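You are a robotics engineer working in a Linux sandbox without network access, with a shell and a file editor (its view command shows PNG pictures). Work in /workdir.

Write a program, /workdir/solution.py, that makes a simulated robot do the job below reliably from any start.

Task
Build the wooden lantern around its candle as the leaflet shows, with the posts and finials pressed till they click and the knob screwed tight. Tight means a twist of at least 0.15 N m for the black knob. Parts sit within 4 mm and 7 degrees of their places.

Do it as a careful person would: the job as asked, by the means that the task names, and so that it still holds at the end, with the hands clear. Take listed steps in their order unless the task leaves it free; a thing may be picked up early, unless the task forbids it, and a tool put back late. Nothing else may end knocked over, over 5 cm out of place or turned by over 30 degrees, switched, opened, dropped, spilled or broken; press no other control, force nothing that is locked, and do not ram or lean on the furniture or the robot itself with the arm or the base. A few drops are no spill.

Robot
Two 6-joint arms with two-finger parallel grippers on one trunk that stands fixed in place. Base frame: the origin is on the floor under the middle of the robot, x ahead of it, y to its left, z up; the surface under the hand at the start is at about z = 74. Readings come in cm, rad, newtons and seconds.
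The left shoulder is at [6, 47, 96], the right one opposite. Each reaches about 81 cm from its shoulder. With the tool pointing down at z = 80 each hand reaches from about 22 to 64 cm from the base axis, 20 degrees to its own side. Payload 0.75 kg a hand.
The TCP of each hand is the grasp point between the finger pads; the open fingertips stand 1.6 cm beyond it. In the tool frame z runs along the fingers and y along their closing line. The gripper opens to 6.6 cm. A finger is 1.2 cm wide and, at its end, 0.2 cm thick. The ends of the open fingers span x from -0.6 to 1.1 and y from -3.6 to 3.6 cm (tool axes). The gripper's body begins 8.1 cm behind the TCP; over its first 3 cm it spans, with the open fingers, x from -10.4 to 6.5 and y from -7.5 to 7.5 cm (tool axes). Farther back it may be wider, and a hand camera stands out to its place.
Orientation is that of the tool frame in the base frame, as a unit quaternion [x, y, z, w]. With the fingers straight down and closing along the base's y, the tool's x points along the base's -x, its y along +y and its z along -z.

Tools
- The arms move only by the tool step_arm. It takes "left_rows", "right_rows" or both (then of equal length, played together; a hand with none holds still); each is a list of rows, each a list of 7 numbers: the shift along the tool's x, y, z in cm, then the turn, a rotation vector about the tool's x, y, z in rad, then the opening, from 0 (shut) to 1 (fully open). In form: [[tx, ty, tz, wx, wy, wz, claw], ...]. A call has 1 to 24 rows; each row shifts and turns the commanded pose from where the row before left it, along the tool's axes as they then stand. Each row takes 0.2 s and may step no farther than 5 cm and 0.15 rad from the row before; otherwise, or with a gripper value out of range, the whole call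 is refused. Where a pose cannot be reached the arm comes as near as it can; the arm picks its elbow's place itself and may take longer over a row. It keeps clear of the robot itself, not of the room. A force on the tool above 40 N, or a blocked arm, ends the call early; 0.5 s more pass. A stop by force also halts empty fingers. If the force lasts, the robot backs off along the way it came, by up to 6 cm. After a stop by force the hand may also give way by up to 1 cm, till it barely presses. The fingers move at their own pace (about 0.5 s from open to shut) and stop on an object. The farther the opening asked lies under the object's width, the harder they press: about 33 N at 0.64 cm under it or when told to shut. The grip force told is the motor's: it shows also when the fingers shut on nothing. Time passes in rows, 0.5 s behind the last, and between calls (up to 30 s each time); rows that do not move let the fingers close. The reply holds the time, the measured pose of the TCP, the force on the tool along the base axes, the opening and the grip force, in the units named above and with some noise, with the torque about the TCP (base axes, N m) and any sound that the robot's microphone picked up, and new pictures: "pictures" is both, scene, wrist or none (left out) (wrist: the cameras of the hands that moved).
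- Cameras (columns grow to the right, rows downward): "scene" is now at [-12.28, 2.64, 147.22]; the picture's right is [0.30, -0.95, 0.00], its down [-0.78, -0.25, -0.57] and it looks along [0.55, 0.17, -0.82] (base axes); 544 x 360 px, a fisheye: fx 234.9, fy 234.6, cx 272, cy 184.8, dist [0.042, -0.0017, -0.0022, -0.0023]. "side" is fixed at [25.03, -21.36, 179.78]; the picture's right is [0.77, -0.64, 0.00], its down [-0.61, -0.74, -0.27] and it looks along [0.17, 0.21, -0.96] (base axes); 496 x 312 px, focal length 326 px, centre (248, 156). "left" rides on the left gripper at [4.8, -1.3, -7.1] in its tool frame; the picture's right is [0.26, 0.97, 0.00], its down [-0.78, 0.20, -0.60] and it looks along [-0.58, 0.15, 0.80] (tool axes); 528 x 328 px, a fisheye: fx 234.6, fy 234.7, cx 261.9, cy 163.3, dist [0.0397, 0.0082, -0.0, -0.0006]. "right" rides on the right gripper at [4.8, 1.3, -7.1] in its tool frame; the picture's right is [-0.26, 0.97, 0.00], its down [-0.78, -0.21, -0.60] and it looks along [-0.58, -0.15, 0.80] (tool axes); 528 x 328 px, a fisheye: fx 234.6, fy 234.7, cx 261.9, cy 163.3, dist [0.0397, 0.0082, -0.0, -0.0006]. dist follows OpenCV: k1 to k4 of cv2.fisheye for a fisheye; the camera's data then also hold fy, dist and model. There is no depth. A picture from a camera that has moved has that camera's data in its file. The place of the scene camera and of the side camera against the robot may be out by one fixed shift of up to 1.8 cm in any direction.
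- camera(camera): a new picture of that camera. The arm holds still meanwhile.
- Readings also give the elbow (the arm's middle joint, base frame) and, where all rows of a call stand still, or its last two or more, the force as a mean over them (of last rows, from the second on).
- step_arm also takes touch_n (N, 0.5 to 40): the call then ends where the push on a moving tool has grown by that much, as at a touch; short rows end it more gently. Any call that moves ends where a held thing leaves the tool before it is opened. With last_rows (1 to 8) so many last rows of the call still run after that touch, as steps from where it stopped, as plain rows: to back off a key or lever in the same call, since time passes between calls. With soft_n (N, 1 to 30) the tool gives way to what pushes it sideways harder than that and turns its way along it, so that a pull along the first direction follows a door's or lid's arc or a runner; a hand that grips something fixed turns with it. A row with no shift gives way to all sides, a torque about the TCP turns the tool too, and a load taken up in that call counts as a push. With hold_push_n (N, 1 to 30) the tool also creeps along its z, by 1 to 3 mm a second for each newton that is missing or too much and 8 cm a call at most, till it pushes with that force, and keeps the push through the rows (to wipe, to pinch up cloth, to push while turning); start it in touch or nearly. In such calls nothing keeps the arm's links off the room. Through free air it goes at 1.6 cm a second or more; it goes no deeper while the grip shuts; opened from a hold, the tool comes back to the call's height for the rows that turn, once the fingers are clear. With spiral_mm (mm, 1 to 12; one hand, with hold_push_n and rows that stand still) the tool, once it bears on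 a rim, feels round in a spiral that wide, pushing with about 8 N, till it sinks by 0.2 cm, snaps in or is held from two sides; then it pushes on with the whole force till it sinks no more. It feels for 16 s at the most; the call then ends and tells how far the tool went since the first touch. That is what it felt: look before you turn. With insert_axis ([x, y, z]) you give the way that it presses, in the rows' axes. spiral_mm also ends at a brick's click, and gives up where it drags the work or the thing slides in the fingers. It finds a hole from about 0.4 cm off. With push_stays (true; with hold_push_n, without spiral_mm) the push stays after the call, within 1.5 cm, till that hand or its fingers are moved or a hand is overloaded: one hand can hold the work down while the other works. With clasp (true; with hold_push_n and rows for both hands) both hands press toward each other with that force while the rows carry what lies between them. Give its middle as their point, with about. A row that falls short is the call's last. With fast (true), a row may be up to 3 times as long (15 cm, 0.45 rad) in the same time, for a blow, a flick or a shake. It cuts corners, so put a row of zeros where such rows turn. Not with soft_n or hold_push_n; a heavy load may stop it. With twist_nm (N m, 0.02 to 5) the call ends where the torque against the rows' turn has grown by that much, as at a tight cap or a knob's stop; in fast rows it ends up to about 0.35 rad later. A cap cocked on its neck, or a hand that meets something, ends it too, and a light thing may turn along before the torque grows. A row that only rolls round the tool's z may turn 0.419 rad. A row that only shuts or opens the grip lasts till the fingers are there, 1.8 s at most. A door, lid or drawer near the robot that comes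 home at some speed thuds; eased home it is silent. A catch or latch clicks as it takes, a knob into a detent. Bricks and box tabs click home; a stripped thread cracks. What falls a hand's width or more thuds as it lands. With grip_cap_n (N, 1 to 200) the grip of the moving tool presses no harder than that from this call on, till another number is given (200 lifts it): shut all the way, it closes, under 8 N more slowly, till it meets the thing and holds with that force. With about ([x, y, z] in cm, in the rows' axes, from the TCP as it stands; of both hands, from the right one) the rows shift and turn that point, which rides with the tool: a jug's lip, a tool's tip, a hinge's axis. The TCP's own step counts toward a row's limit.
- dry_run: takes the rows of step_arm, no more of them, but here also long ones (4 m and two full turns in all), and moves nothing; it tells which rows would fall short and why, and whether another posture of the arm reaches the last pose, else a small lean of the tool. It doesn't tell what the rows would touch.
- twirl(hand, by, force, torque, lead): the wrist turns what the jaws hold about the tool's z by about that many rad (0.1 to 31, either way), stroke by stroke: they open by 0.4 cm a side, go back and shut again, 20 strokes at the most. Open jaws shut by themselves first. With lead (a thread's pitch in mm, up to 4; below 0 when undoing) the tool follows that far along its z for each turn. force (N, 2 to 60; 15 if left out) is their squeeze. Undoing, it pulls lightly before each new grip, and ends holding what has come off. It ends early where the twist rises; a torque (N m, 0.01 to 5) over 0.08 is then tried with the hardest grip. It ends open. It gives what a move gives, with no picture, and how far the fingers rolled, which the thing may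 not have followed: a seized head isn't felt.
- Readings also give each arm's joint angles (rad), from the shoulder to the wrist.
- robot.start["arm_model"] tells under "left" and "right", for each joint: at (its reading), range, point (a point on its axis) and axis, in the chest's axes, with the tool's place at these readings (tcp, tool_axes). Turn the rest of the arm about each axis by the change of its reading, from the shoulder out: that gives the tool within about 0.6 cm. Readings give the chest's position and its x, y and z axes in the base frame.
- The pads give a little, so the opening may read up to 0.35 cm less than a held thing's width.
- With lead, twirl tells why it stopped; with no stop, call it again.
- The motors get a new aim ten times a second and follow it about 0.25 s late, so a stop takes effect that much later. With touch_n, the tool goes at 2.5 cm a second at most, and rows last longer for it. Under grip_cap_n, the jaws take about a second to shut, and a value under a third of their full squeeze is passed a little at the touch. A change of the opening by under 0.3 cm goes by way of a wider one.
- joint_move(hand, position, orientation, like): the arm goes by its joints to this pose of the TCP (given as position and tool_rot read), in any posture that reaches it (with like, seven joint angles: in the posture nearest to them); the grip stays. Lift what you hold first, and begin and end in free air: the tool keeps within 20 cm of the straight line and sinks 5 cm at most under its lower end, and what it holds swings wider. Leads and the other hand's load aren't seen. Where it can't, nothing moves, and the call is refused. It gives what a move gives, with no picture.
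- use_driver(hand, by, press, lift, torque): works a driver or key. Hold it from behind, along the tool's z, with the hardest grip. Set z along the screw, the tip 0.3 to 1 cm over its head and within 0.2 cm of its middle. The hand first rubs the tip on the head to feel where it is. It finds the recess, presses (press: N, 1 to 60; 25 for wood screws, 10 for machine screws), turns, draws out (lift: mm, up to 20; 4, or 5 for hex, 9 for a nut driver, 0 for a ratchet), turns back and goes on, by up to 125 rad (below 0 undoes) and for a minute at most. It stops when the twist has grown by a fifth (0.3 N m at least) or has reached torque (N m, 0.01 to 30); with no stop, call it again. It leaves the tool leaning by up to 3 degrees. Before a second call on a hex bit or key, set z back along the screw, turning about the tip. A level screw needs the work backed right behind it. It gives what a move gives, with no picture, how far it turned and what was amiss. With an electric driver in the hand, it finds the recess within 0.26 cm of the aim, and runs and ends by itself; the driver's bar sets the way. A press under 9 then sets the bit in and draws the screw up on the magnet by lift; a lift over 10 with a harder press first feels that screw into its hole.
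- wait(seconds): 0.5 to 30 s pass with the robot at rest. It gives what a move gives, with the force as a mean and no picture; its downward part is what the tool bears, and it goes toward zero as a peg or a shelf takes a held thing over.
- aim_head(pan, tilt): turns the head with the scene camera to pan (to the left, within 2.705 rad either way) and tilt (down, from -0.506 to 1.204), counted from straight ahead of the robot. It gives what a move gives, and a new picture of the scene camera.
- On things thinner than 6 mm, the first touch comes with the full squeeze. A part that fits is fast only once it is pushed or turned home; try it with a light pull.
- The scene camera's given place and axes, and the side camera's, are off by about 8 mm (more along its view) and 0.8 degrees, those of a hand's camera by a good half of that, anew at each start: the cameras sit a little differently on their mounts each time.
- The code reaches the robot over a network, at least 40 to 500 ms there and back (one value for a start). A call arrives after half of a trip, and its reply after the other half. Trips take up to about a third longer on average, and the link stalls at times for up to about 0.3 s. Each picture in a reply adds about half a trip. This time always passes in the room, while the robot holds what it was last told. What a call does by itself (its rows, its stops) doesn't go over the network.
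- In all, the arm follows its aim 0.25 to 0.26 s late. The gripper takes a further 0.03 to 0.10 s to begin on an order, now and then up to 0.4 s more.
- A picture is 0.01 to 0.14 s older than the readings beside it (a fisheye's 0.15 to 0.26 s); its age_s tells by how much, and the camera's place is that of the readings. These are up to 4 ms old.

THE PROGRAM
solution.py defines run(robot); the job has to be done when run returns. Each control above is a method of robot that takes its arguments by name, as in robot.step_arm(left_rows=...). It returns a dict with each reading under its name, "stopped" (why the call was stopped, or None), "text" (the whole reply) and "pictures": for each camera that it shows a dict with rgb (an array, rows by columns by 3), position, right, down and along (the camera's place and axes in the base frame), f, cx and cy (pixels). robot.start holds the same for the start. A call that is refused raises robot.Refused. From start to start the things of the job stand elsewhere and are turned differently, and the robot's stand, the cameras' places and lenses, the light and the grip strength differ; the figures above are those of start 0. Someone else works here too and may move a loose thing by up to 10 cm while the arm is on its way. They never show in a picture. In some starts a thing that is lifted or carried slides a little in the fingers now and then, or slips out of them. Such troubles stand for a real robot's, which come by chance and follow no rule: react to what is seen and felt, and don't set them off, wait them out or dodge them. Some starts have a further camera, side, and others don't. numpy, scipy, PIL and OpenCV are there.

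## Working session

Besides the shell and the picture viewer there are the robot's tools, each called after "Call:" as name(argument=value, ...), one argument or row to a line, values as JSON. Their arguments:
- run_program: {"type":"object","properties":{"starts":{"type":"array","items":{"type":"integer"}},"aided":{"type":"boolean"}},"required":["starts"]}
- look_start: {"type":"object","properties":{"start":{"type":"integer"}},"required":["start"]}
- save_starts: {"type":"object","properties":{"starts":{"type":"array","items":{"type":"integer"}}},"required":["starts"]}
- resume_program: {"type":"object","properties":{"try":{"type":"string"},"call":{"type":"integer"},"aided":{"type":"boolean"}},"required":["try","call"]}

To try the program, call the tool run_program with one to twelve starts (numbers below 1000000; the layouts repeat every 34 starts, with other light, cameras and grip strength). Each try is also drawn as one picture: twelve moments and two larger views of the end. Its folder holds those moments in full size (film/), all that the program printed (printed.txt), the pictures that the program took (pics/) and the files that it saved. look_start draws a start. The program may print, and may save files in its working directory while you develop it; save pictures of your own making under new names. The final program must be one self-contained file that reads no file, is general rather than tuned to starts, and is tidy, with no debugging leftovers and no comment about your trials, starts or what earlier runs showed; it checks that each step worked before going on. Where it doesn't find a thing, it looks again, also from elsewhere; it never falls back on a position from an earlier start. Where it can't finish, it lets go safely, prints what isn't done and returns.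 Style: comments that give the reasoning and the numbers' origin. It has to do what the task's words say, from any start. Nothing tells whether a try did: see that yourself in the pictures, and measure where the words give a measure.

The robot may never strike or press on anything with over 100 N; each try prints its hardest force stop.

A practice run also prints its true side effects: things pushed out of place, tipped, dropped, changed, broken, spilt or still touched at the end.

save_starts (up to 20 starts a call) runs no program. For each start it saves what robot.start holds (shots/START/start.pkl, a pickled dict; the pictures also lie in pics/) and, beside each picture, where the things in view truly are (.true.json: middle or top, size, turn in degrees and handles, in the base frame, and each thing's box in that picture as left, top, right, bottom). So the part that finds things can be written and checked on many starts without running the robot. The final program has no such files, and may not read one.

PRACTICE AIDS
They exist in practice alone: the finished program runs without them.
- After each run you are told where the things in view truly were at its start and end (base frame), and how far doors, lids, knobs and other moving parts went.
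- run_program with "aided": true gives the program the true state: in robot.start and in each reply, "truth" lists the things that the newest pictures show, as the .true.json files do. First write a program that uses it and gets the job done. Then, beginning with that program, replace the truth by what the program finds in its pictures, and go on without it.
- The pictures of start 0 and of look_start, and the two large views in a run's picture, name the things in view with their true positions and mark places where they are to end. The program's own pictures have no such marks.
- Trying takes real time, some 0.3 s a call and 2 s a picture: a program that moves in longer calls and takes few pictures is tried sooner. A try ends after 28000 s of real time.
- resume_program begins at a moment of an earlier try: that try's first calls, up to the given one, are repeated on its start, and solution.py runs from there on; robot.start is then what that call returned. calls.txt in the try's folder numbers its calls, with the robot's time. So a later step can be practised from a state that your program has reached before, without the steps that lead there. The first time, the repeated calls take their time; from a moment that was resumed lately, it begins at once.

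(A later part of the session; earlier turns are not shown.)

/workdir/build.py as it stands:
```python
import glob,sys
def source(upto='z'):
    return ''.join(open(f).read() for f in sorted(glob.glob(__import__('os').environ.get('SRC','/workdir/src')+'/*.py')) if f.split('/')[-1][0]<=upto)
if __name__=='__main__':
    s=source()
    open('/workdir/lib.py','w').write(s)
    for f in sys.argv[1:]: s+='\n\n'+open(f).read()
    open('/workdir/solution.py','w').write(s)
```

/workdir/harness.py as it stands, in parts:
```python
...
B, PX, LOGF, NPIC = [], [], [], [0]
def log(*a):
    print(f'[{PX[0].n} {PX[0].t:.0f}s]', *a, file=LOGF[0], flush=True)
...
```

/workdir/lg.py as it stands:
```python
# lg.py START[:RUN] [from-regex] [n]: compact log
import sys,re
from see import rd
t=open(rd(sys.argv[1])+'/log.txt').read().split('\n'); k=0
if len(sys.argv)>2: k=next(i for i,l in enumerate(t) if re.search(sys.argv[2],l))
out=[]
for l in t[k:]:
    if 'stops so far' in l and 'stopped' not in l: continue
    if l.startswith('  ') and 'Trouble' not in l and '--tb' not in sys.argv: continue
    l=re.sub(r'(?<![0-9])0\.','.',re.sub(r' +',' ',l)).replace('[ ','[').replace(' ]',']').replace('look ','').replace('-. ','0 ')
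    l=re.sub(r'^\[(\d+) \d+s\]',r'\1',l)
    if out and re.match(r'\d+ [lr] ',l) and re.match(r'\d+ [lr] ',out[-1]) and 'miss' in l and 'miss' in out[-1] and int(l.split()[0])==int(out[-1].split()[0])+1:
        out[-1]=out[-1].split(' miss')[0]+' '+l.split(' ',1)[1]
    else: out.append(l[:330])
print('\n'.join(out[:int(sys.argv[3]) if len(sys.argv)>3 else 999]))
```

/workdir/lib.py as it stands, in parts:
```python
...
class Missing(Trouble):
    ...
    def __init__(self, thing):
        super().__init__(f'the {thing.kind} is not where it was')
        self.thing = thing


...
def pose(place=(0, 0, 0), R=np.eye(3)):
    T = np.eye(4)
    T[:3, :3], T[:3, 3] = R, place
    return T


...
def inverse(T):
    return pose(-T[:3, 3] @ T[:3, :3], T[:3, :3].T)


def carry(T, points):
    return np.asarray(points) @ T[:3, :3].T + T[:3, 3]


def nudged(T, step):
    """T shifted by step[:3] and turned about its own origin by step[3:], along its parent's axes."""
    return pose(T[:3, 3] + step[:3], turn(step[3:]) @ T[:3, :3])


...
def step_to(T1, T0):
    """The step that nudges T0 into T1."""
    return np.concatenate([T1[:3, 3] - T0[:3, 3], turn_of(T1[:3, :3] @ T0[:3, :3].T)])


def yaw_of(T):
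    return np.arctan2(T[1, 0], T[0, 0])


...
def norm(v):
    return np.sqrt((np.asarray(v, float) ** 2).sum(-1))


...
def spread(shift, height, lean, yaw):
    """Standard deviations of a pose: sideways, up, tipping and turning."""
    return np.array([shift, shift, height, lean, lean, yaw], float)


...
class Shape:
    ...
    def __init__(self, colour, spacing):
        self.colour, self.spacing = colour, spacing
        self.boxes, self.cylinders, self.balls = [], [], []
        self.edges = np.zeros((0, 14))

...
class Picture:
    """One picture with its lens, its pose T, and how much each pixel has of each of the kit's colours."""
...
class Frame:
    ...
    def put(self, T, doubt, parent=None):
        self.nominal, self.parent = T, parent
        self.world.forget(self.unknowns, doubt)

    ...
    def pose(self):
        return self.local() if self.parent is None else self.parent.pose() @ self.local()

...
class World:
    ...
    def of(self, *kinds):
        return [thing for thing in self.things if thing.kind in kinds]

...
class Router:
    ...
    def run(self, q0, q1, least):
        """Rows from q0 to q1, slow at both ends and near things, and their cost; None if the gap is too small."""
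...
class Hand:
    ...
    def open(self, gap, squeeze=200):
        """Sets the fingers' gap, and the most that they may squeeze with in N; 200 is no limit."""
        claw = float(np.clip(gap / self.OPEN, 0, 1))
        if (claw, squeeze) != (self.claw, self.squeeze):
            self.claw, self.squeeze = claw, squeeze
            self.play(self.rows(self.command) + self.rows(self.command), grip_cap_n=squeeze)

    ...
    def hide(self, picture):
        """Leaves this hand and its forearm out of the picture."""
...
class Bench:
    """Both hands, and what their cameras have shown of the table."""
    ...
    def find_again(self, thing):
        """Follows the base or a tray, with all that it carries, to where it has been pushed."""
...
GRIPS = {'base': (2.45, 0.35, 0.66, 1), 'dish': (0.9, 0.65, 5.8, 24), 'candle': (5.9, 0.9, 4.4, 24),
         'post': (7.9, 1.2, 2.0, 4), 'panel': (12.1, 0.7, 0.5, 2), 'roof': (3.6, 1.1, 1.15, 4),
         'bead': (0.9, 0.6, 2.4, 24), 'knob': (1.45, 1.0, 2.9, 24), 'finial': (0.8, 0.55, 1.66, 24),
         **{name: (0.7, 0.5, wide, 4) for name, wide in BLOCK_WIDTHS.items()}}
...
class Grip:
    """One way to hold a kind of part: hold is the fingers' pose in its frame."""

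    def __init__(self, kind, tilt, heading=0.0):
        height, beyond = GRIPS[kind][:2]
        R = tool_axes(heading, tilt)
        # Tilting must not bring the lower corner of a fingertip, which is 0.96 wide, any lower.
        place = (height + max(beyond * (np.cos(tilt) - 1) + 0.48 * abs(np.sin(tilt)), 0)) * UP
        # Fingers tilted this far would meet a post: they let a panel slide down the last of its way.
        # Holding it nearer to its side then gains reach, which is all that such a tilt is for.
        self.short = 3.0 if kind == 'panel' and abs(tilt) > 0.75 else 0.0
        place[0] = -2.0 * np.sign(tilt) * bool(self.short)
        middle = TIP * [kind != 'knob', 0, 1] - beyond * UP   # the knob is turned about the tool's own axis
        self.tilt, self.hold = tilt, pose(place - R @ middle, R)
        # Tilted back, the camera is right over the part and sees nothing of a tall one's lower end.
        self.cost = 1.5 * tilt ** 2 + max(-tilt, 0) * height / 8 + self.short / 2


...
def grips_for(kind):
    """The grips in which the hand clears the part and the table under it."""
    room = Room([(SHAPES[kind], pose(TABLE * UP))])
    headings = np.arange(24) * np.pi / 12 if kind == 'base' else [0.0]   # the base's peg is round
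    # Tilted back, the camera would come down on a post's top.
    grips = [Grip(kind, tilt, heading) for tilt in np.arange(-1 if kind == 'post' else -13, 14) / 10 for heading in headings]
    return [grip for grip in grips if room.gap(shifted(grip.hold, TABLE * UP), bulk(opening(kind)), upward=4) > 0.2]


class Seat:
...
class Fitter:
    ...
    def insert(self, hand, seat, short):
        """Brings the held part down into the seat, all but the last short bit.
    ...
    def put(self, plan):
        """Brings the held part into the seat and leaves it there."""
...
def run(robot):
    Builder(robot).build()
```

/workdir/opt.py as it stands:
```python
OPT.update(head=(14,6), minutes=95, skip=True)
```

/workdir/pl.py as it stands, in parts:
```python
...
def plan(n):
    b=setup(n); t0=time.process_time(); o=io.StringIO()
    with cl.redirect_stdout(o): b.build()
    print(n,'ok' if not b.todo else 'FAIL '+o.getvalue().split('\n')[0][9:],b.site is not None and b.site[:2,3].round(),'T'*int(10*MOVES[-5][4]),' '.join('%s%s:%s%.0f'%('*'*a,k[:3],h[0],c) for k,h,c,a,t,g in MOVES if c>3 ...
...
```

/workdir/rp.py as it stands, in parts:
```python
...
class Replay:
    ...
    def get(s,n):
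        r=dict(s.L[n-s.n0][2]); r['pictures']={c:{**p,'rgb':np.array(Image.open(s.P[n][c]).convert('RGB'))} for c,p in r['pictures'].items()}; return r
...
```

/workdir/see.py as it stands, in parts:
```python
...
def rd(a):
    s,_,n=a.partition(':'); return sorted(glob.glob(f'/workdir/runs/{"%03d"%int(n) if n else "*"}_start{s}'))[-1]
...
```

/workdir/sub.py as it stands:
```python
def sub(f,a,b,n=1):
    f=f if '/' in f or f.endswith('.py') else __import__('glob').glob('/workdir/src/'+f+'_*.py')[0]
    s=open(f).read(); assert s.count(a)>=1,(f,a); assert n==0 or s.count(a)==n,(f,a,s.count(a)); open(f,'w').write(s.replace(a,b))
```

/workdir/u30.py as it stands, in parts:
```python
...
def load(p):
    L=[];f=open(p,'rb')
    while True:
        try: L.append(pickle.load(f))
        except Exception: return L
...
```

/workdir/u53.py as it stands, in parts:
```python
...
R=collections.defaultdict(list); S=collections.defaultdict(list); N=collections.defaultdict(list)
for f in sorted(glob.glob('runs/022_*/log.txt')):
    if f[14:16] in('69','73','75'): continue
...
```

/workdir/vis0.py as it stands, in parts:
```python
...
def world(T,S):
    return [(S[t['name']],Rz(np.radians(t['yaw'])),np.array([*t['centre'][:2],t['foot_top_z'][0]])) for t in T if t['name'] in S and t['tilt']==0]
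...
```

```bash
cd /workdir; export OMP_NUM_THREADS=1 OPENBLAS_NUM_THREADS=1; (timeout 560 python pl.py 0 1 2 3 4 5 6 7 8 9 10 11 12 13 14 15 16 > /tmp/pa.txt 2>&1 &  timeout 560 python pl.py 17 18 19 20 21 22 23 24 25 26 27 28 29 30 31 32 33 > /tmp/pb.txt 2>&1; wait); cat /tmp/pa.txt /tmp/pb.txt
```

```text
0 ok [30.  2.]  *kno:l5 *bea:l6 fin:r4
1 ok [40.  8.]  *fin:l6 *fin:l7 *lar:l8
2 ok [36.  5.]  *bea:l5 *fin:l6 *kno:l7 fin:r5
3 FAIL the large block is not to be found [34.  3.] TTTTTT *kno:l6 *fin:l8
4 FAIL no hand can bring the bead to its place [40. -6.] TTTTTT *lar:r8 *sma:r7 *kno:r11 pos:r6 pos:l4 pan:l8 pan:l4 pan:l4
5 ok [32.  5.]  *lar:r7 *med:r8 fin:r4
6 ok [36. -4.]  *med:r7 *kno:l11 *kno:r6 pos:l4 pan:l6 fin:r4
17 ok [36.  6.]  *roo:r6 *bea:l6 *fin:r11 *kno:l6 fin:l5 fin:r6
18 ok [30.  4.]  *kno:l5 *bas:l5 fin:r6
19 ok [35.  0.] T *fin:l7 *med:r8 kno:l8
20 ok [36. -4.]  *bea:r5 *med:r7 *kno:l12 *kno:r6 pos:l6 pan:l4 fin:r4
21 ok [31.  5.]  *kno:l6 lar:r4 fin:r5
22 ok [36.  9.]  *roo:r6 *med:l8 *kno:l6 dis:r5 can:r4 fin:l4
```

```bash
cd /workdir; export OMP_NUM_THREADS=1 OPENBLAS_NUM_THREADS=1; nohup python pl.py 7 8 9 10 11 12 13 14 15 16 23 24 25 26 27 28 29 30 31 32 33 > /tmp/pc.txt 2>&1 &
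cd /workdir; python - <<'E'
import pickle,numpy as np
np.set_printoptions(precision=2,suppress=True)
for n in (3,4):
    th,f=pickle.load(open(f'layouts/{n}.pkl','rb'))
    print(n,[(k,T[:3,3].round(1).tolist()) for k,T,p in th if k not in('post','panel','rack','sticks')])
E
cat src/e_room.py; python lg.py 72 bead 20
```

```text
3 [('tray', [48.0, 27.4, 74.0]), ('tray', [47.3, -30.5, 74.0]), ('base', [53.6, 1.5, 74.0]), ('leaflet', [75.8, -5.4, 74.0]), ('roof', [37.2, -43.5, 76.1]), ('candle', [65.9, -30.6, 74.0]), ('dish', [59.3, -52.6, 74.0]), ('finial', [55.2, -35.0, 74.5]), ('medium block', [38.9, -49.2, 74.0]), ('knob', [33.6, 3.2, 74.0]), ('finial', [61.0, -37.2, 74.5]), ('bead', [47.0, 48.1, 74.0]), ('small block', [36.1, -28.1, 74.5]), ('finial', [34.9, -23.7, 74.5]), ('finial', [34.5, -4.5, 74.0]), ('wall', [47.3, -72.5, 74.0])]
4 [('tray', [53.1, 16.1, 74.0]), ('tray', [52.3, -39.3, 74.0]), ('base', [57.0, -11.2, 74.0]), ('leaflet', [79.3, -4.0, 74.0]), ('roof', [62.7, -32.7, 76.0]), ('candle', [56.2, -56.1, 74.0]), ('small block', [42.6, -12.9, 74.0]), ('dish', [64.6, -48.0, 74.5]), ('finial', [40.2, -40.6, 74.5]), ('finial', [35.1, -21.4, 74.0]), ('large block', [41.3, -5.0, 74.0]), ('finial', [59.3, -61.7, 74.0]), ('knob', [38.9, 7.9, 74.5]), ('finial', [45.7, -32.8, 74.5]), ('medium block', [39.0, -60.6, 74.0]), ('bead', [39.2, 28.8, 74.5]), ('wall', [52.3, -81.3, 74.0])]


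# ---------------------------------------------------------------- keeping clear

def skin(shape, spacing):
    """Points all over a shape's surface."""
    found = []
    for (middle, half), rounded in zip(shape.blocks, shape.rounding):
        grid = np.stack(np.meshgrid(*(np.linspace(-1, 1, int(2 * h / spacing) + 2) for h in half)), -1).reshape(-1, 3)
        grid = grid[abs(grid).max(1) > 0.999]
        if rounded:
            grid[:, :2] *= (abs(grid[:, :2]).max(1) / (norm(grid[:, :2]) + 1e-9))[:, None]
        found.append(middle + grid * half)
    return np.vstack(found)


def bulk(gap, load=None):
    """The hand, with its load as a shape and a pose in the tool frame, as balls: rows of x, y, z and radius."""
    points = []
    for z in (1.6, 1.1, 0.5, -0.3, -1.2, -2.3, -3.4, -4.7, -5.9, -7.0):
        back, front, thick = finger_section(z)
        points += [(x, side * (gap / 2 + y), z, 0) for side in (-1, 1)
                   for x in (back, (back + front) / 2, front) for y in (0, thick / 2, thick)]
    balls = [points, np.pad(GRIPPER_SKIN, ((0, 0), (0, 1)), constant_values=0.6)]
    if load is not None:
        shape, T = load
        balls.append(np.pad(carry(T, skin(shape, np.clip(shape.radius / 4, 0.6, 1.6))), ((0, 0), (0, 1))))
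    return np.vstack(balls)


GRIPPER_SKIN = skin(SHAPES['gripper'], 2.4)


class Room:
    """The table and what stands on it, as boxes with rounded upright edges."""
    FAR = 5.0   # gaps wider than this are not told apart

    def __init__(self, placed):
        blocks = [(T[:3, :3], carry(T, middle), half, rounded) for shape, T in placed
                  for (middle, half), rounded in zip(shape.blocks, shape.rounding)]
        self.axes, self.middles, halves, self.rounding = map(np.array, zip(*blocks))
        self.cores = halves - np.outer(self.rounding, [1, 1, 0])
        self.extents = (abs(self.axes) @ halves[..., None])[..., 0] + self.FAR

    def gap(self, T, balls, upward=1.0):
        """The least gap round the balls at pose T. Gaps above a thing count upward times their size."""
        points, radii = carry(T, balls[:, :3]), balls[:, 3]
        near = ((self.middles + self.extents > points.min(0)) & (self.middles - self.extents < points.max(0))).all(1)
        out = abs((points - self.middles[near, None]) @ self.axes[near]) - self.cores[near, None]
        x, y = out[..., 0], out[..., 1]
        side = np.hypot(np.maximum(x, 0), np.maximum(y, 0)) + np.minimum(np.maximum(x, y), 0) - self.rounding[near, None]
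        gaps = np.maximum(side - radii, (out[..., 2] - radii) * upward)
        return min(gaps.min(initial=self.FAR), (points[:, 2] - radii - TABLE).min() * upward)


def apart(T0, T1):
    """How far the hand's outermost parts, some 25 cm round the TCP, move between two poses."""
    step = step_to(T1, T0)
    return np.hypot(norm(step[:3]), 25 * norm(step[3:]))


class Router:
    """Finds a way through the room for one hand, as straight runs of its joints."""

    def __init__(self, hand, room, balls):
        self.hand, self.room, self.balls = hand, room, balls

    def gap(self, q):
        T, points, _ = linkage(self.hand.side, q)
        forearm = np.c_[np.linspace(points[2], points[3], 8), np.full(8, 4.0)]
        return min(self.room.gap(self.hand.pose(q), self.balls), self.room.gap(pose(), forearm))

    def length(self, q0, q1):
        poses = [linkage(self.hand.side, q)[0] for q in np.linspace(q0, q1, 4)]
        return sum(apart(a, b) for a, b in zip(poses, poses[1:])) + 1e-3

    def run(self, q0, q1, least):
        """Rows from q0 to q1, slow at both ends and near things, and their cost; None if the gap is too small."""
        length, done, cost, rows, gap = self.length(q0, q1), 0.0, 0.0, [], self.gap(q0)
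        while done < length:
            step = min(np.clip(0.9 * gap, 0.7, 3.2), 0.6 + 0.7 * done, 0.25 + 0.5 * (length - done))
            done = min(done + step, length)
            rows.append(q0 + (q1 - q0) * done / length)
            gap = self.gap(rows[-1])
            if gap < least:
                return None, np.inf
            cost += step * (1 + 3 * max(3.0 - gap, 0) ** 2)   # soft joints sway by a centimetre or two
        return rows, cost

    def lifted(self, q, height):
        """The posture raised by this height, and drawn in where the arm is too short for that."""
        T = shifted(linkage(self.hand.side, q)[0], height * UP)
        wrist = T[:3, 3] - T[:3, 2] * HAND_LENGTH - SHOULDER[self.hand.side]
        too_far = norm(wrist[:2]) - np.sqrt(max(57.5 ** 2 - wrist[2] ** 2, 0))
        return joints_for(self.hand.side, shifted(T, -max(too_far, 0) * unit(wrist * [1, 1, 0])))

    def way(self, q0, q1):
        least = min(0.8, self.gap(q0) - 0.25, self.gap(q1) - 0.25)
        stops = [q0, q1] + [self.lifted(q, height) for q in (q0, q1) for height in (3, 7, 12, 18, 25)]
        stops.append(self.lifted((q0 + q1) / 2, 20))
        chance, runs = np.random.default_rng(0), {}
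        for _ in range(6):
            stops = stops[:2] + [q for q in stops[2:] if np.isfinite(strain(q)) and self.gap(q) > least]
            poses = [linkage(self.hand.side, q)[0] for q in stops]
            costs = np.array([[runs[a.tobytes(), b.tobytes()][1] if (a.tobytes(), b.tobytes()) in runs
                               else max(apart(Ta, Tb), 25 * abs(a - b)[5]) for b, Tb in zip(stops, poses)]
                              for a, Ta in zip(stops, poses)])
            while True:   # only the runs of the cheapest way are tried out, till one holds no surprise
                total, before = dijkstra(costs + 8, indices=0, return_predecessors=True)
                if not np.isfinite(total[1]):
                    break
                legs = [(before[1], 1)]
                while legs[0][0]:
                    legs.insert(0, (before[legs[0][0]], legs[0][0]))
                keys = [(stops[i].tobytes(), stops[j].tobytes()) for i, j in legs]
                if all(key in runs for key in keys):
                    return [q for key in keys for q in runs[key][0]]
                for (i, j), key in zip(legs, keys):
                    if key not in runs:
                        runs[key] = self.run(stops[i], stops[j], least)
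                        costs[i, j] = runs[key][1]
            stops += [self.lifted(q + chance.normal(0, [0.15, 0.15, 0.2, 0.2, 0.3, 0.6]), chance.uniform(0, 15))
                      for q in (q0, q1) for _ in range(10)]
        raise Trouble(f'the {self.hand.side} hand has no clear way')
883 ===== bead cpu 468 min 82
884 head
884 plan bead left cost 6.4 tilt -.6 open 3.8 lean .00 [39.81 28.66 74.52] -> [41.28 -7.96 94.14] q [.84 1.42 -.23 1.42 -.3] [.72 .94 -.27 .9 -2.68]
889 l .91 bead .85/49 off [-.35 -.49 -11.17]
892 l 1.00 bead 1.00/72 off [-.32 .12 -2.37]
894 l .98 bead 1.00/72 off [-.22 -.13 -1.]
896 l .72 bead .67/72 off [-.18 -.12 -1.02]
898 l .99 bead 1.00/72 off [-.22 -.12 -1.]
899 shut 1.82 200
899 X new Trouble('the fingers closed to 1.82 cm on the bead') < step add transfer begin take
903 ===== bead cpu 480 min 84
904 head
904 plan bead left cost 4.8 tilt -.6 open 3.8 lean .00 [39.82 28.76 74.51] -> [41.28 -7.96 94.14] q [.84 1.42 -.23 1.43 -.29] [.72 .95 -.27 .9 -2.68]
907 l .93 bead .87/50 off [-.8 -.18 -10.74]
910 l 1.00 bead 1.00/72 off [.06 -.25 -1.92]
912 l .98 bead .99/72 off [.08 .19 .48]
914 l .94 bead .94/72 off [.03 -.19 -.01]
916 l .97 bead .97/72 off [. .19 -.09]
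917 shut 2.77 200
917 X new Trouble('the fingers closed to 2.77 cm on the bead') < step add transfer begin take
```

```bash
cd /workdir; export OMP_NUM_THREADS=1 OPENBLAS_NUM_THREADS=1; grep -n "TRAY" src/b_shapes.py; sed -n '/^def finger_section/,/^def finger_shape/p' src/*.py; python see.py 72 889 892 898 907 910 916 --raw --cols=3 --sc=1; python - <<'E'
import pickle,numpy as np
from lib import *
np.set_printoptions(precision=2,suppress=True)
th,f=pickle.load(open(f'layouts/4.pkl','rb'))
T0=th[0][1]
for k,T,p in th:
    if k in('bead','knob'): print(k,carry(inverse(T0),T[:3,3]),yaw_of(T0))
E
```

```text
145:TRAY_FLOOR, TRAY_RIM, TRAY_SIZE = 0.5, 1.5, (32.0, 28.0)
173:    long, wide = TRAY_SIZE
175:    tray.rectangle(0, 0, TRAY_RIM - 0.15, long - 0.1, wide - 0.1, 1)   # the rim is rounded
176:    tray.solid(0, 0, 0, TRAY_FLOOR, long - 0.3, wide - 0.3)
178:        tray.solid(sign * (long / 2 - 0.3), 0, 0, TRAY_RIM - 0.15, 0.35, wide - 0.25)
179:        tray.solid(0, sign * (wide / 2 - 0.3), 0, TRAY_RIM - 0.15, long - 0.25, 0.35)
180:    rack = shapes['rack'] = Shape(CREAM, 0.8).box(3.2, POST_ROW, TRAY_FLOOR, TRAY_FLOOR + TENON, 20.0, 3.4, (1,))
182:        rack.solid(x - 0.65, PANEL_ROW, TRAY_FLOOR, 1.7, 0.6, 7.2).solid(x + 0.65, PANEL_ROW, TRAY_FLOOR, 1.7, 0.6, 7.2)
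187:    shapes['sticks'] = Shape(CREAM, 0.8).box(10, 5, TRAY_FLOOR, 1.7, 0.8, 10, (1,)).box(4, 5, TRAY_FLOOR, 1.7, 0.8, 10, (1,))
def finger_section(z):
    """A finger's ends in x and its thickness at this z."""
    sections = np.array(FINGER)[::-1]
    return [np.interp(z, sections[:, 0], sections[:, k]) for k in (1, 2, 3)]


def finger_bodies(gap):
    """Both fingers as stacks of boxes, for what they hide."""
    shape = Shape(BLACK, 1.0)
    for side, (low, high) in itertools.product((-1, 1), itertools.pairwise((-8.1, -4.7, -2.8, -1.2, 0.3, 1.6))):
        back, front, thick = finger_section((low + high) / 2)
        shape.solid((back + front) / 2, side * (gap + thick) / 2, low, high, front - back, thick)
    return shape.done()


def finger_shape(gap):
knob [-14.03  -8.5    0.48] -0.019799703621971598
bead [-14.16  12.41   0.5 ] -0.019799703621971598
```

View /workdir/v/a.png

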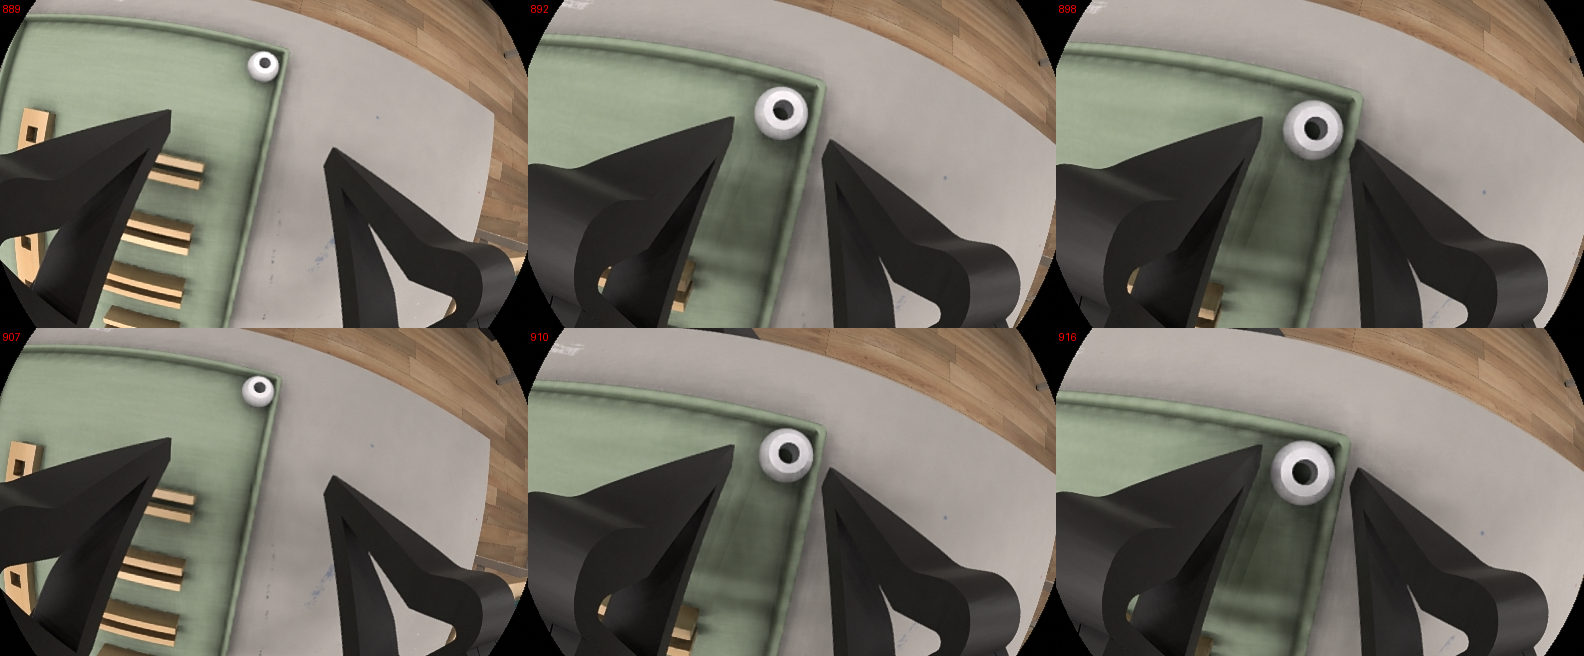

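```bash
cd /workdir; sed -n 140,233p src/b_shapes.py; python see.py 72 898 916 --raw --crop=180,60,340,200 --sc=4 --cols=2; cat /tmp/pc.txt
```

```text
PANEL_HEIGHT = 12.8
ROOF_TOP, SCREW_TOP = 1.42, 7.7
ROOF_PINS = [(1.045 * x, 1.045 * y) for x, y in CORNERS]
BLOCK_HEIGHT = 1.2
BLOCK_WIDTHS = {'large block': 5.8, 'medium block': 4.5, 'small block': 3.2}
TRAY_FLOOR, TRAY_RIM, TRAY_SIZE = 0.5, 1.5, (32.0, 28.0)
LEAFLET_LEAN = 0.41
RACK_PLACES, POST_ROW, PANEL_ROW = (-4.6, 0.6, 5.8, 11.0), -6.95, 6.05   # along and across the left tray


def kit_shapes():
    shapes = {}
    base = shapes['base'] = Shape(BROWN, 0.5).box(0, 0, 0.25, BASE_TOP, 14.5, 14.5)
    base.cylinder(0, 0, BASE_TOP, BASE_TOP + 0.7, 0.33, (1,), CREAM)
    for x, y in CORNERS:
        base.rectangle(x, y, BASE_TOP, 1.2, 1.2, 1, inward=True)
    shapes['dish'] = Shape(BROWN, 0.4).cylinder(0, 0, 0, 1.5, 2.9).ring(0, 0, 1.5, 2.3, 1, inward=True)
    shapes['candle'] = Shape(CREAM, 0.5).cylinder(0, 0, 0, 7.0, 2.19).solid(0, 0, 7.0, 8.9, 0.8, 0.8)
    post = shapes['post'] = Shape(GREY, 0.6).box(0, 0, TENON, POST_TOP, 2.0, 2.0).solid(0, 0, 0, TENON, 1.1, 1.1)
    post.cylinder(0, 0, POST_TOP, 15.0, 0.33, (1,), CREAM)
    shapes['panel'] = Shape(BROWN, 0.7).box(0, 0, 0, PANEL_HEIGHT, 8.6, 0.5)
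    roof = shapes['roof'] = Shape(GREY, 0.5).box(0, 0, 0, ROOF_TOP, 13.25, 13.25)
    roof.box(0, 0, ROOF_TOP, 4.8, 1.15, 1.15, (1,), CREAM).cylinder(0, 0, 4.8, SCREW_TOP, 0.36, (1,))
    for x, y in ROOF_PINS:
        roof.cylinder(x, y, ROOF_TOP, ROOF_TOP + 0.7, 0.3, (1,), CREAM)
    for name, wide in BLOCK_WIDTHS.items():
        block = shapes[name] = Shape(BROWN, 0.35).box(0, 0, 0, BLOCK_HEIGHT, wide, wide)
        block.rectangle(0, 0, BLOCK_HEIGHT, 1.3, 1.3, 1, inward=True)
    bead = shapes['bead'] = Shape(GREY, 0.2).ball(0.9, 1.24, 1.24, cut=0.9)
    bead.ring(0, 0, 0, 0.835, -1).ring(0, 0, 1.8, 0.835, 1).ring(0, 0, 1.8, 0.44, 1, inward=True)
    knob = shapes['knob'] = Shape(BLACK, 0.3).cylinder(0, 0, 0, 0.9, 1.08, (-1,))
    knob.cylinder(0, 0, 0.9, 1.86, 1.48, (-1,)).ball(1.86, 1.48, 1.24)
    shapes['finial'] = Shape(BLACK, 0.2).cylinder(0, 0, 0, 0.95, 0.83, (-1,)).ball(0.95, 0.83, 0.85)
    long, wide = TRAY_SIZE
    tray = shapes['tray'] = Shape(GREEN, 1.0).rectangle(0, 0, 0, long - 0.25, wide - 0.25, -1)
    tray.rectangle(0, 0, TRAY_RIM - 0.15, long - 0.1, wide - 0.1, 1)   # the rim is rounded
    tray.solid(0, 0, 0, TRAY_FLOOR, long - 0.3, wide - 0.3)
    for sign in (-1, 1):
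        tray.solid(sign * (long / 2 - 0.3), 0, 0, TRAY_RIM - 0.15, 0.35, wide - 0.25)
        tray.solid(0, sign * (wide / 2 - 0.3), 0, TRAY_RIM - 0.15, long - 0.25, 0.35)
    rack = shapes['rack'] = Shape(CREAM, 0.8).box(3.2, POST_ROW, TRAY_FLOOR, TRAY_FLOOR + TENON, 20.0, 3.4, (1,))
    for x in RACK_PLACES:
        rack.solid(x - 0.65, PANEL_ROW, TRAY_FLOOR, 1.7, 0.6, 7.2).solid(x + 0.65, PANEL_ROW, TRAY_FLOOR, 1.7, 0.6, 7.2)
    shapes['leaflet'] = Shape(CREAM, 1.5).box(0, 0, 0, 29.7, 0.3, 42.0)
    # The robot's own stand, with the margin at which the arms refuse to go nearer.
    shapes['stand'] = Shape(BLACK, 1.0).solid(-6, 0, 0, 85.0, 50, 130)
    shapes['wall'] = Shape(GREY, 1.0).solid(0, -5, 0, 100, 200, 10)
    shapes['sticks'] = Shape(CREAM, 0.8).box(10, 5, TRAY_FLOOR, 1.7, 0.8, 10, (1,)).box(4, 5, TRAY_FLOOR, 1.7, 0.8, 10, (1,))
    # The gripper behind its fingers, within the span that the task gives: the rail, the bracket,
    # the camera and the wrist.
    shapes['gripper'] = (Shape(BLACK, 1.0).solid(0.25, 0, -11.1, -8.1, 7.5, 15.0).solid(-6.9, 0, -14.0, -8.1, 7.0, 6.0)
                         .solid(5.0, 0, -11.0, -6.2, 3.0, 5.0).solid(0, 0, -23.0, -11.1, 7.0, 7.0))
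    shapes['fingers'] = Shape(BLACK, 1.0).solid(0.6, 0, -8.1, 1.6, 5.0, 13.0)
    shapes['forearm'] = Shape(BLACK, 1.0).solid(0, 0, -3.0, FOREARM, 7.0, 7.0)
    return {name: shape.done() for name, shape in shapes.items()}


SHAPES = kit_shapes()

# A finger in the tool frame, measured from the hand cameras' pictures, with y counted outward from
# its inner face. Its tip, knuckle, bulge and root are each given as z, both ends in x, and thickness.
FINGER = [(1.6, -0.18, 0.78, 0.21), (-3.4, -1.4, 1.9, 3.0), (-4.7, -1.7, 2.95, 3.9), (-7.0, -2.0, 3.2, 4.2)]
TIP = np.array([0.3, 0.0, 1.6])


def finger_corners(gap, side):
    return [np.array([(x, side * (gap / 2 + y), z) for x in (back, front) for y in (0, thick)])
            for z, back, front, thick in FINGER]


def finger_section(z):
    """A finger's ends in x and its thickness at this z."""
    sections = np.array(FINGER)[::-1]
    return [np.interp(z, sections[:, 0], sections[:, k]) for k in (1, 2, 3)]


def finger_bodies(gap):
    """Both fingers as stacks of boxes, for what they hide."""
    shape = Shape(BLACK, 1.0)
    for side, (low, high) in itertools.product((-1, 1), itertools.pairwise((-8.1, -4.7, -2.8, -1.2, 0.3, 1.6))):
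        back, front, thick = finger_section((low + high) / 2)
        shape.solid((back + front) / 2, side * (gap + thick) / 2, low, high, front - back, thick)
    return shape.done()


def finger_shape(gap):
    """The edges that both fingertips show against the background: outer, inner and the very end."""
    shape = Shape(BLACK, 0.25)
    for side in (-1, 1):
        tip, inward = finger_corners(gap, side)[0], (0, -side, 0)
        shape.line(tip[3], tip[3] + [0.648, 1.17 * side, -3.0], (0.98, 0, 0.2), (0, 0.93 * side, 0.37))
        shape.line(tip[0], tip[0] + [-1.026, 0.264 * side, -3.0], (-0.95, 0, 0.3), inward)
        shape.line(tip[0], tip[2], UP, inward)
    return shape.done()
```

View /workdir/v/a.png

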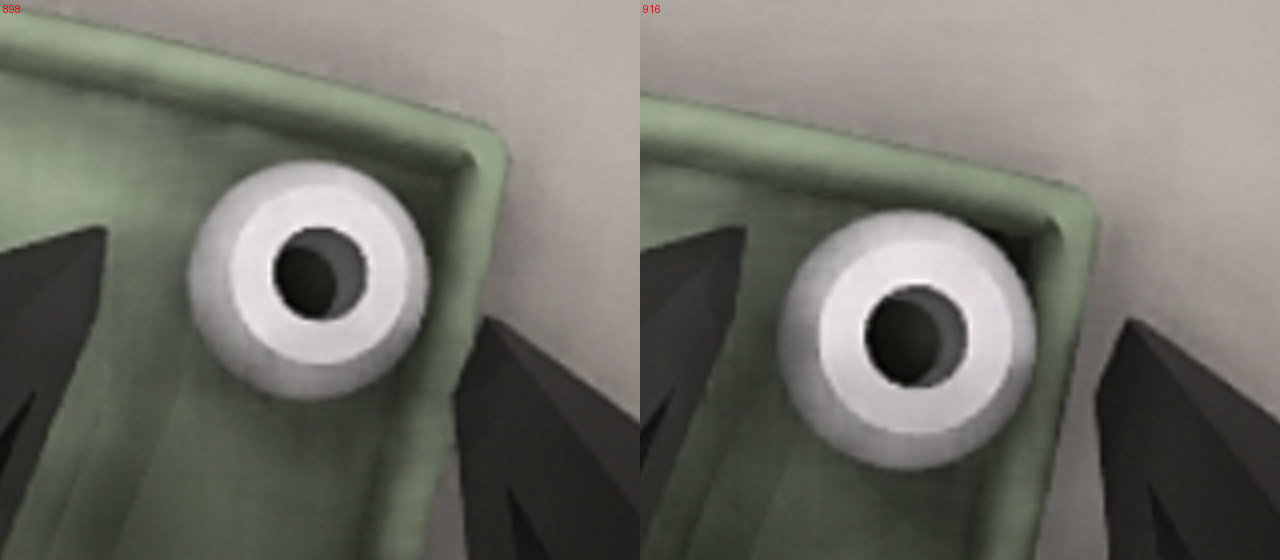

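```bash
cd /workdir; export OMP_NUM_THREADS=1 OPENBLAS_NUM_THREADS=1; python - <<'E'
from sub import sub
sub('h','''    def __init__(self, kind, tilt, heading=0.0):
        height, beyond = GRIPS[kind][:2]
''','''    def __init__(self, kind, tilt, heading=0.0, higher=0.0):
        height, beyond = GRIPS[kind][0] + higher, GRIPS[kind][1]
''')
sub('h','''max(-tilt, 0) * height / 8 + self.short / 2
''','''max(-tilt, 0) * height / 8 + self.short / 2 + 8 * higher
''')
sub('h','''for heading in headings]
    return''','''for heading in headings]
    if kind == 'bead':   # in a tray's corner it can only be pinched above the rim
        grips += [Grip(kind, tilt, higher=0.8) for tilt in np.arange(-3, 4) / 5]
    return''')
E
cat > /tmp/prof.py <<'E'
import sys; sys.path.insert(0,'/workdir'); import os; os.chdir('/workdir')
import cProfile,pstats
import pl
cProfile.run('pl.plan(4)','/tmp/prof.out')
pstats.Stats('/tmp/prof.out').sort_stats('cumtime').print_stats(16)
E
python /tmp/prof.py | cut -c1-150; cat /tmp/pc.txt
```

```text
4 ok [40. -6.]  *lar:r8 *sma:r7 *kno:r11 pos:r6 pos:l4 pan:l8 pan:l4 pan:l4 bea:l8 fin:r6
Tue Dec 22 02:04:16 2026    /tmp/prof.out

         3347944 function calls (3321449 primitive calls) in 89.023 seconds

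   Ordered by: cumulative time
   List reduced from 419 to 16 due to restriction <16>

   ncalls  tottime  percall  cumtime  percall filename:lineno(function)
        1    0.000    0.000   89.023   89.023 {built-in method builtins.exec}
        1    0.000    0.000   89.023   89.023 <string>:1(<module>)
        1    0.000    0.000   89.023   89.023 /workdir/pl.py:24(plan)
        1    0.004    0.004   88.782   88.782 /workdir/lib_pl:2507(build)
       23    0.000    0.000   88.778    3.860 /workdir/lib_pl:2496(attempt)
       21    0.000    0.000   88.778    4.228 /workdir/lib_pl:2487(step)
       36    0.084    0.002   83.841    2.329 /workdir/lib_pl:1858(plan)
        1    0.014    0.014   65.827   65.827 /workdir/lib_pl:2449(move_base)
       12    0.033    0.003   58.823    4.902 /workdir/lib_pl:2439(make_room)
       48    0.001    0.000   54.355    1.132 /workdir/pl.py:11(_cc)
       48    1.952    0.041   54.354    1.132 /workdir/lib_pl:1890(cheapest)
    41063   41.029    0.001   52.286    0.001 /workdir/lib_pl:1075(gap)
     3466    1.146    0.000   51.080    0.015 /workdir/lib_pl:1830(settle)
53400/30639    0.328    0.000   45.480    0.001 {built-in method builtins.min}
    33973    0.834    0.000   45.164    0.001 /workdir/lib_pl:1841(<genexpr>)
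       20    0.023    0.001   22.951    1.148 /workdir/lib_pl:2468(add)


7 ok [36. -2.] T *bea:r5 *fin:l7 *lar:r8 *kno:r10 pan:l5 kno:r6
```

```bash
cd /workdir; cat rp.py; sed -n '/    def trace/,/^    def [a-z]*(self/p' src/c_vision.py; sed -n '/^class World/,$p' src/c_vision.py
```

```text
# replay of a recorded run through the present code: replay('42', from_cp, to_call) -> builder, {call: picture}
import build,sys,time,pickle,os,glob,traceback,types
from see import rd,pics
from PIL import Image
src=build.source()+'\n'+open('/workdir/harness.py').read().replace("exec(open('/workdir/opt.py').read())","")
exec(compile(src,'/workdir/lib_rp','exec')); open('/workdir/lib_rp','w').write(src)
class Done(BaseException): pass
class Replay:
    class Refused(Exception): pass
    def __init__(s,d,n,to):
        s.L,s.n0,s.P=pics(d); s.n=n; s.to=to; s.start=s.get(n)
    def get(s,n):
        r=dict(s.L[n-s.n0][2]); r['pictures']={c:{**p,'rgb':np.array(Image.open(s.P[n][c]).convert('RGB'))} for c,p in r['pictures'].items()}; return r
    def __getattr__(s,name):
        def call(**k):
            s.n+=1
            if s.n>s.to or s.n-s.n0>=len(s.L): raise Done('end')
            if s.L[s.n-s.n0][0]!=name: raise Done(f'diverged at {s.n}: {name} / {s.L[s.n-s.n0][0]}')
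            return s.get(s.n)
        return call
def load(a,n,to=10**9):
    global DOTS
    d=rd(a); os.makedirs('/tmp/rp',exist_ok=True); os.chdir('/tmp/rp'); LOGF[:]=[open('log.txt','w')]; DOTS=open('dots.pkl','wb'); B[:]=[]
    PX[:]=[Proxy(Replay(d,n,to),n)]; B.append(Un(open(f'{d}/cp{n}.pkl','rb')).load()); return B[0]
SEEN={}
def keep(p,bench,hand,*a,**k): p.poses={t:t.pose() for t in bench.world.things}; p.hand=hand.pose(); p.rgb=PX[0].r.get(PX[0].n)['pictures'][hand.side]['rgb']; SEEN[PX[0].n]=p
hook(Bench,'look',None,keep)
def replay(a,n,to=10**9):
    b=load(a,n,to); SEEN.clear()
    try: b.build()
    except (Done,Trouble) as e: print('stopped',PX[0].n,repr(e))
    os.chdir('/workdir'); return b,dict(SEEN)
    def trace(self, picture, thing, slips):
        """Follows a thing that may have slipped by a mix of three steps; returns the best fit's share and unknowns."""
        start, P = self.x, self.P
        family = [other for other in self.things if other is thing or other.under(thing)]
        self.P = np.zeros_like(P)
        self.P[thing.unknowns, thing.unknowns] = 0.3 * slips.T @ slips + np.diag(spread(0.02, 0.02, 0.003, 0.003) ** 2)
        fits = []
        for mix in sorted(itertools.product((0, -1, 1), repeat=3), key=norm):
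            self.x = start.copy()
            self.x[thing.unknowns] += mix @ slips
            sights = self._fit(picture, family, self.x.copy())[1]
            fits.append((agreement(sights.values()) - 0.02 * norm(mix), self.x[thing.unknowns].tolist()))
            if fits[-1][0] > 0.75:
                break
        self.x, self.P = start, P
        return max(fits)

    def _fit(self, picture, things, start):
        """Fits the things' edges, from far to near."""
        camera, P = picture.camera, self.P
        picture.T = camera.pose()
        placed = {thing: (thing.shape, thing.pose()) for thing in self.things}
        sights, doubted = {}, set()
        for attempt in range(8):
            used, wide = [], False
            for thing in things:
                old = sights.get(thing)
                if old is None or (old.reach or 99) > 6:   # what is hidden changes with larger steps
                    others = [entry for other, entry in placed.items() if thing.kind != 'fingers' and other is not thing]
                    sights[thing] = Sight(picture, thing, thing.pose(), others)
                sight = sights[thing]
                if sight.count < 6 or thing in doubted:
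                    sight.reach = 2.5
                    continue
                sight.project(thing.pose())
                lever = thing.lever(thing.middle()) - camera.lever(thing.middle())
                reach, limit = sight.doubt(lever @ P @ lever.T), self.REACH.get(thing.kind, 12)
                if reach > 1.5 * limit and attempt < 3:
                    wide = True
                    continue
                last = old.reach if old is not None and old.reach else None
                sight.search(float(np.clip(reach, 2.5, limit) if last is None else max(2.5, np.clip(reach, last / 2.2, last / 1.4))))
                wide |= sight.reach > 2.5
                used.append((sight, lever))
            if not used:
                continue
            levers = np.vstack([lever for _, lever in used])
            spread_out = levers @ self.P
            for _ in range(3):
                H, g = zip(*(sight.evidence() for sight, _ in used))
                H = block_diag(*H)
                gain = np.linalg.solve((np.eye(len(H)) + H @ spread_out @ levers.T).T, spread_out).T
                self.x = start + gain @ (np.concatenate(g) + H @ levers @ (self.x - start))
                picture.T = camera.pose()
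                for sight, _ in used:
                    sight.project(sight.thing.pose())
            P = self.P - gain @ H @ spread_out
            placed = {thing: (thing.shape, thing.pose()) for thing in self.things}
            # A thing whose edges are mostly missing is not where it was thought; it must not pull at the rest.
            missing = {sight.thing for sight, _ in used if sight.reach <= 2.5 and sight.share < 0.3}
            doubted |= missing
            if not wide and not missing:
                break
        if not used:
            self.x, P = start, self.P
        return (P + P.T) / 2, sights
class World:
    """A Kalman filter over the errors of arms and cameras and the poses of all things."""
    # The farthest, in pixels, that a thing's edges are sought: large plain things can be followed
    # from far off, small ones would be mistaken for their neighbours.
    REACH = {'tray': 48, 'base': 40, 'fingers': 40, 'roof': 12, 'post': 7, 'panel': 7, 'rack': 7, 'sticks': 7}

    def __init__(self):
        self.x, self.P, self.things = np.zeros(0), np.zeros((0, 0)), []

    def allot(self, count):
        self.x, self.P = np.pad(self.x, (0, count)), np.pad(self.P, (0, count))
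        return slice(len(self.x) - count, len(self.x))

    def forget(self, unknowns, doubt):
        self.x[unknowns] = self.P[unknowns] = self.P[:, unknowns] = 0
        self.P[unknowns, unknowns] = np.diag(np.square(doubt))

    def add(self, kind, T, doubt, parent=None):
        self.things.append(Thing(self, kind, T, doubt, parent))
        return self.things[-1]

    def of(self, *kinds):
        return [thing for thing in self.things if thing.kind in kinds]

    def sight(self, picture, thing):
        others = [(other.shape, other.pose()) for other in self.things if other is not thing]
        return Sight(picture, thing, thing.pose(), [] if thing.kind == 'fingers' else others)

    def study(self, picture, things, tries=2):
        """Improves the estimate from one picture; returns each thing's Sight.

        A fit that finds few edges may have caught the wrong ones. It is then repeated with more
        doubt about the camera's pose, and from other likely turns of it; the best fit counts.
        """
        start, P, camera = self.x.copy(), self.P, picture.camera
        slack = camera.parent.rest if camera.parent else camera.unknowns
        wider = P.copy()
        wider[slack, slack] += np.diag((4 * Wrist.WANDER) ** 2)
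        lever = camera.lever(picture.T[:3, 3])[3:]
        kicks = 1.3 * np.linalg.solve(np.linalg.cholesky(lever @ wider @ lever.T), lever @ wider)
        fits = []
        for k, kick in enumerate([0, 0, *kicks, *-kicks][:tries]):
            self.x, self.P = start + kick, wider if k else P
            fitted, sights = self._fit(picture, things, start)
            fits.append((agreement(sights.values()) - 0.08 * (k > 0), -k, self.x, fitted, sights))
            if fits[-1][0] > 0.68:
                break
        share, _, x, fitted, sights = max(fits)
        self.x, self.P = (start, P) if tries > 2 and share < 0.35 else (x, fitted)
        picture.T = camera.pose()
        return sights

    def anchor(self, picture, things):
        """Fits the pose of a hand's earlier picture to what has been learnt since. That teaches nothing else."""
        wrist = picture.camera.parent
        kept = self.x, self.P, wrist.q
        self.x, self.P, wrist.q = self.x.copy(), np.zeros_like(self.P), picture.q
        self.forget(wrist.rest, 2 * Wrist.WANDER)
        self.study(picture, things)
        self.x, self.P, wrist.q = kept

    def trace(self, picture, thing, slips):
        """Follows a thing that may have slipped by a mix of three steps; returns the best fit's share and unknowns."""
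        start, P = self.x, self.P
        family = [other for other in self.things if other is thing or other.under(thing)]
        self.P = np.zeros_like(P)
        self.P[thing.unknowns, thing.unknowns] = 0.3 * slips.T @ slips + np.diag(spread(0.02, 0.02, 0.003, 0.003) ** 2)
        fits = []
        for mix in sorted(itertools.product((0, -1, 1), repeat=3), key=norm):
            self.x = start.copy()
            self.x[thing.unknowns] += mix @ slips
            sights = self._fit(picture, family, self.x.copy())[1]
            fits.append((agreement(sights.values()) - 0.02 * norm(mix), self.x[thing.unknowns].tolist()))
            if fits[-1][0] > 0.75:
                break
        self.x, self.P = start, P
        return max(fits)

    def _fit(self, picture, things, start):
        """Fits the things' edges, from far to near."""
        camera, P = picture.camera, self.P
        picture.T = camera.pose()
        placed = {thing: (thing.shape, thing.pose()) for thing in self.things}
        sights, doubted = {}, set()
        for attempt in range(8):
            used, wide = [], False
            for thing in things:
                old = sights.get(thing)
                if old is None or (old.reach or 99) > 6:   # what is hidden changes with larger steps
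                    others = [entry for other, entry in placed.items() if thing.kind != 'fingers' and other is not thing]
                    sights[thing] = Sight(picture, thing, thing.pose(), others)
                sight = sights[thing]
                if sight.count < 6 or thing in doubted:
                    sight.reach = 2.5
                    continue
                sight.project(thing.pose())
                lever = thing.lever(thing.middle()) - camera.lever(thing.middle())
                reach, limit = sight.doubt(lever @ P @ lever.T), self.REACH.get(thing.kind, 12)
                if reach > 1.5 * limit and attempt < 3:
                    wide = True
                    continue
                last = old.reach if old is not None and old.reach else None
                sight.search(float(np.clip(reach, 2.5, limit) if last is None else max(2.5, np.clip(reach, last / 2.2, last / 1.4))))
                wide |= sight.reach > 2.5
                used.append((sight, lever))
            if not used:
                continue
            levers = np.vstack([lever for _, lever in used])
            spread_out = levers @ self.P
            for _ in range(3):
                H, g = zip(*(sight.evidence() for sight, _ in used))
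                H = block_diag(*H)
                gain = np.linalg.solve((np.eye(len(H)) + H @ spread_out @ levers.T).T, spread_out).T
                self.x = start + gain @ (np.concatenate(g) + H @ levers @ (self.x - start))
                picture.T = camera.pose()
                for sight, _ in used:
                    sight.project(sight.thing.pose())
            P = self.P - gain @ H @ spread_out
            placed = {thing: (thing.shape, thing.pose()) for thing in self.things}
            # A thing whose edges are mostly missing is not where it was thought; it must not pull at the rest.
            missing = {sight.thing for sight, _ in used if sight.reach <= 2.5 and sight.share < 0.3}
            doubted |= missing
            if not wide and not missing:
                break
        if not used:
            self.x, P = start, self.P
        return (P + P.T) / 2, sights
```

```bash
cd /workdir; export OMP_NUM_THREADS=1 OPENBLAS_NUM_THREADS=1; cat > u60.py <<'E'
# find_again offline: displace the estimate of base / left tray, and see whether the head picture brings it back
from rp import *
import re
rng=np.random.default_rng(int(os.environ.get('SEED',0)))
Bench.park=lambda *a:None
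for a in sys.argv[1:]:
    d=rd(a); heads=[int(re.match(r'\[(\d+)',l)[1]) for l in open(d+'/log.txt') if l.rstrip().endswith('] head')]
    for n in heads[:1]+heads[-1:]:
        if not os.path.exists(f'{d}/cp{n}.pkl'): continue
        out=[]
        for trial in range(4):
            b=load(a,n); bench=b.bench; data=PX[0].r.get(n)['pictures']['scene']
            def head():
                p=Picture(data,bench.head)
                for h in bench.hands.values(): h.hide(p)
                return p
            bench.look_with_head=head
            thing=bench.base if trial<3 else bench.world.of('rack')[0].parent
            T0=thing.pose(); r=(10,7,4,9)[trial]; ang=rng.uniform(0,6.3)
            thing.put(nudged(T0,np.array([r*np.cos(ang),r*np.sin(ang),0,0,0,rng.uniform(-.3,.3)])),spread(.1,.01,.001,.01))
            t0=time.process_time()
            try:
                bench.find_again(thing); m=step_to(thing.pose(),T0); out.append('%s %.1f/%.2f %.0fs'%(thing.kind,norm(m[:3]),m[5],time.process_time()-t0))
            except Trouble: out.append(thing.kind+' LOST')
        print(a,n,b.todo[0],out,flush=True)
E
timeout 560 python u60.py 70 71 72 76 78; cat /tmp/pc.txt
```

```text
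70 339 panel ['base 0.2/-0.01 8s', 'base 0.3/-0.01 4s', 'base 0.3/-0.01 1s', 'tray 0.2/0.00 1s']
70 1017 bead ['base 0.2/1.56 15s', 'base 0.3/-0.01 13s', 'base 0.2/-0.00 11s', 'tray 0.3/0.01 1s']
71 326 panel ['base LOST', 'base 8.3/-0.16 8s', 'base 0.5/0.00 2s', 'tray 0.5/-0.00 3s']
71 326 panel ['base 0.5/-0.00 9s', 'base 0.5/0.00 2s', 'base 0.5/0.00 4s', 'tray 0.4/-0.02 1s']
72 492 panel ['base 0.3/0.00 12s', 'base 0.3/0.01 2s', 'base 0.3/0.00 1s', 'tray 0.3/0.00 1s']
72 940 bead ['base 0.3/0.01 15s', 'base 0.3/0.01 15s', 'base 0.3/0.01 15s', 'tray 0.7/-0.01 2s']
76 310 panel ['base 0.1/0.00 5s', 'base 0.1/-0.01 3s', 'base 0.0/-0.01 1s', 'tray 0.2/-0.00 5s']
76 665 bead ['base 9.2/-0.16 9s', 'base 0.3/-0.01 15s', 'base 9.2/-0.16 12s', 'tray 0.2/0.00 1s']
78 332 panel ['base LOST', 'base 0.7/0.00 2s', 'base 0.7/0.00 1s', 'tray 0.4/-0.00 2s']
78 734 bead ['base 0.6/0.02 10s', 'base 0.6/0.02 13s', 'base 0.6/0.02 1s', 'tray 0.0/0.01 1s']
7 ok [36. -2.] T *bea:r5 *fin:l7 *lar:r8 *kno:r10 pan:l5 kno:r6
8 ok [31.  5.]  *kno:l5 *fin:l7 *fin:l7 lar:r4
9 ok [40.  8.]  *fin:l7 *lar:l8 *med:l8 dis:r4
10 ok [36.  4.]  *fin:l8 *kno:l7
11 ok [30.  4.]  *fin:l6 *fin:r6 *kno:l7
12 ok [35.  6.]  *bea:l5 *lar:r7 *kno:l7 *fin:l8
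13 ok [30.  0.]  *bea:r5 *sma:r7 *kno:l7 fin:r4
14 ok [31.  3.]  *kno:l6 *fin:l7 *med:r6 *bas:r5
```

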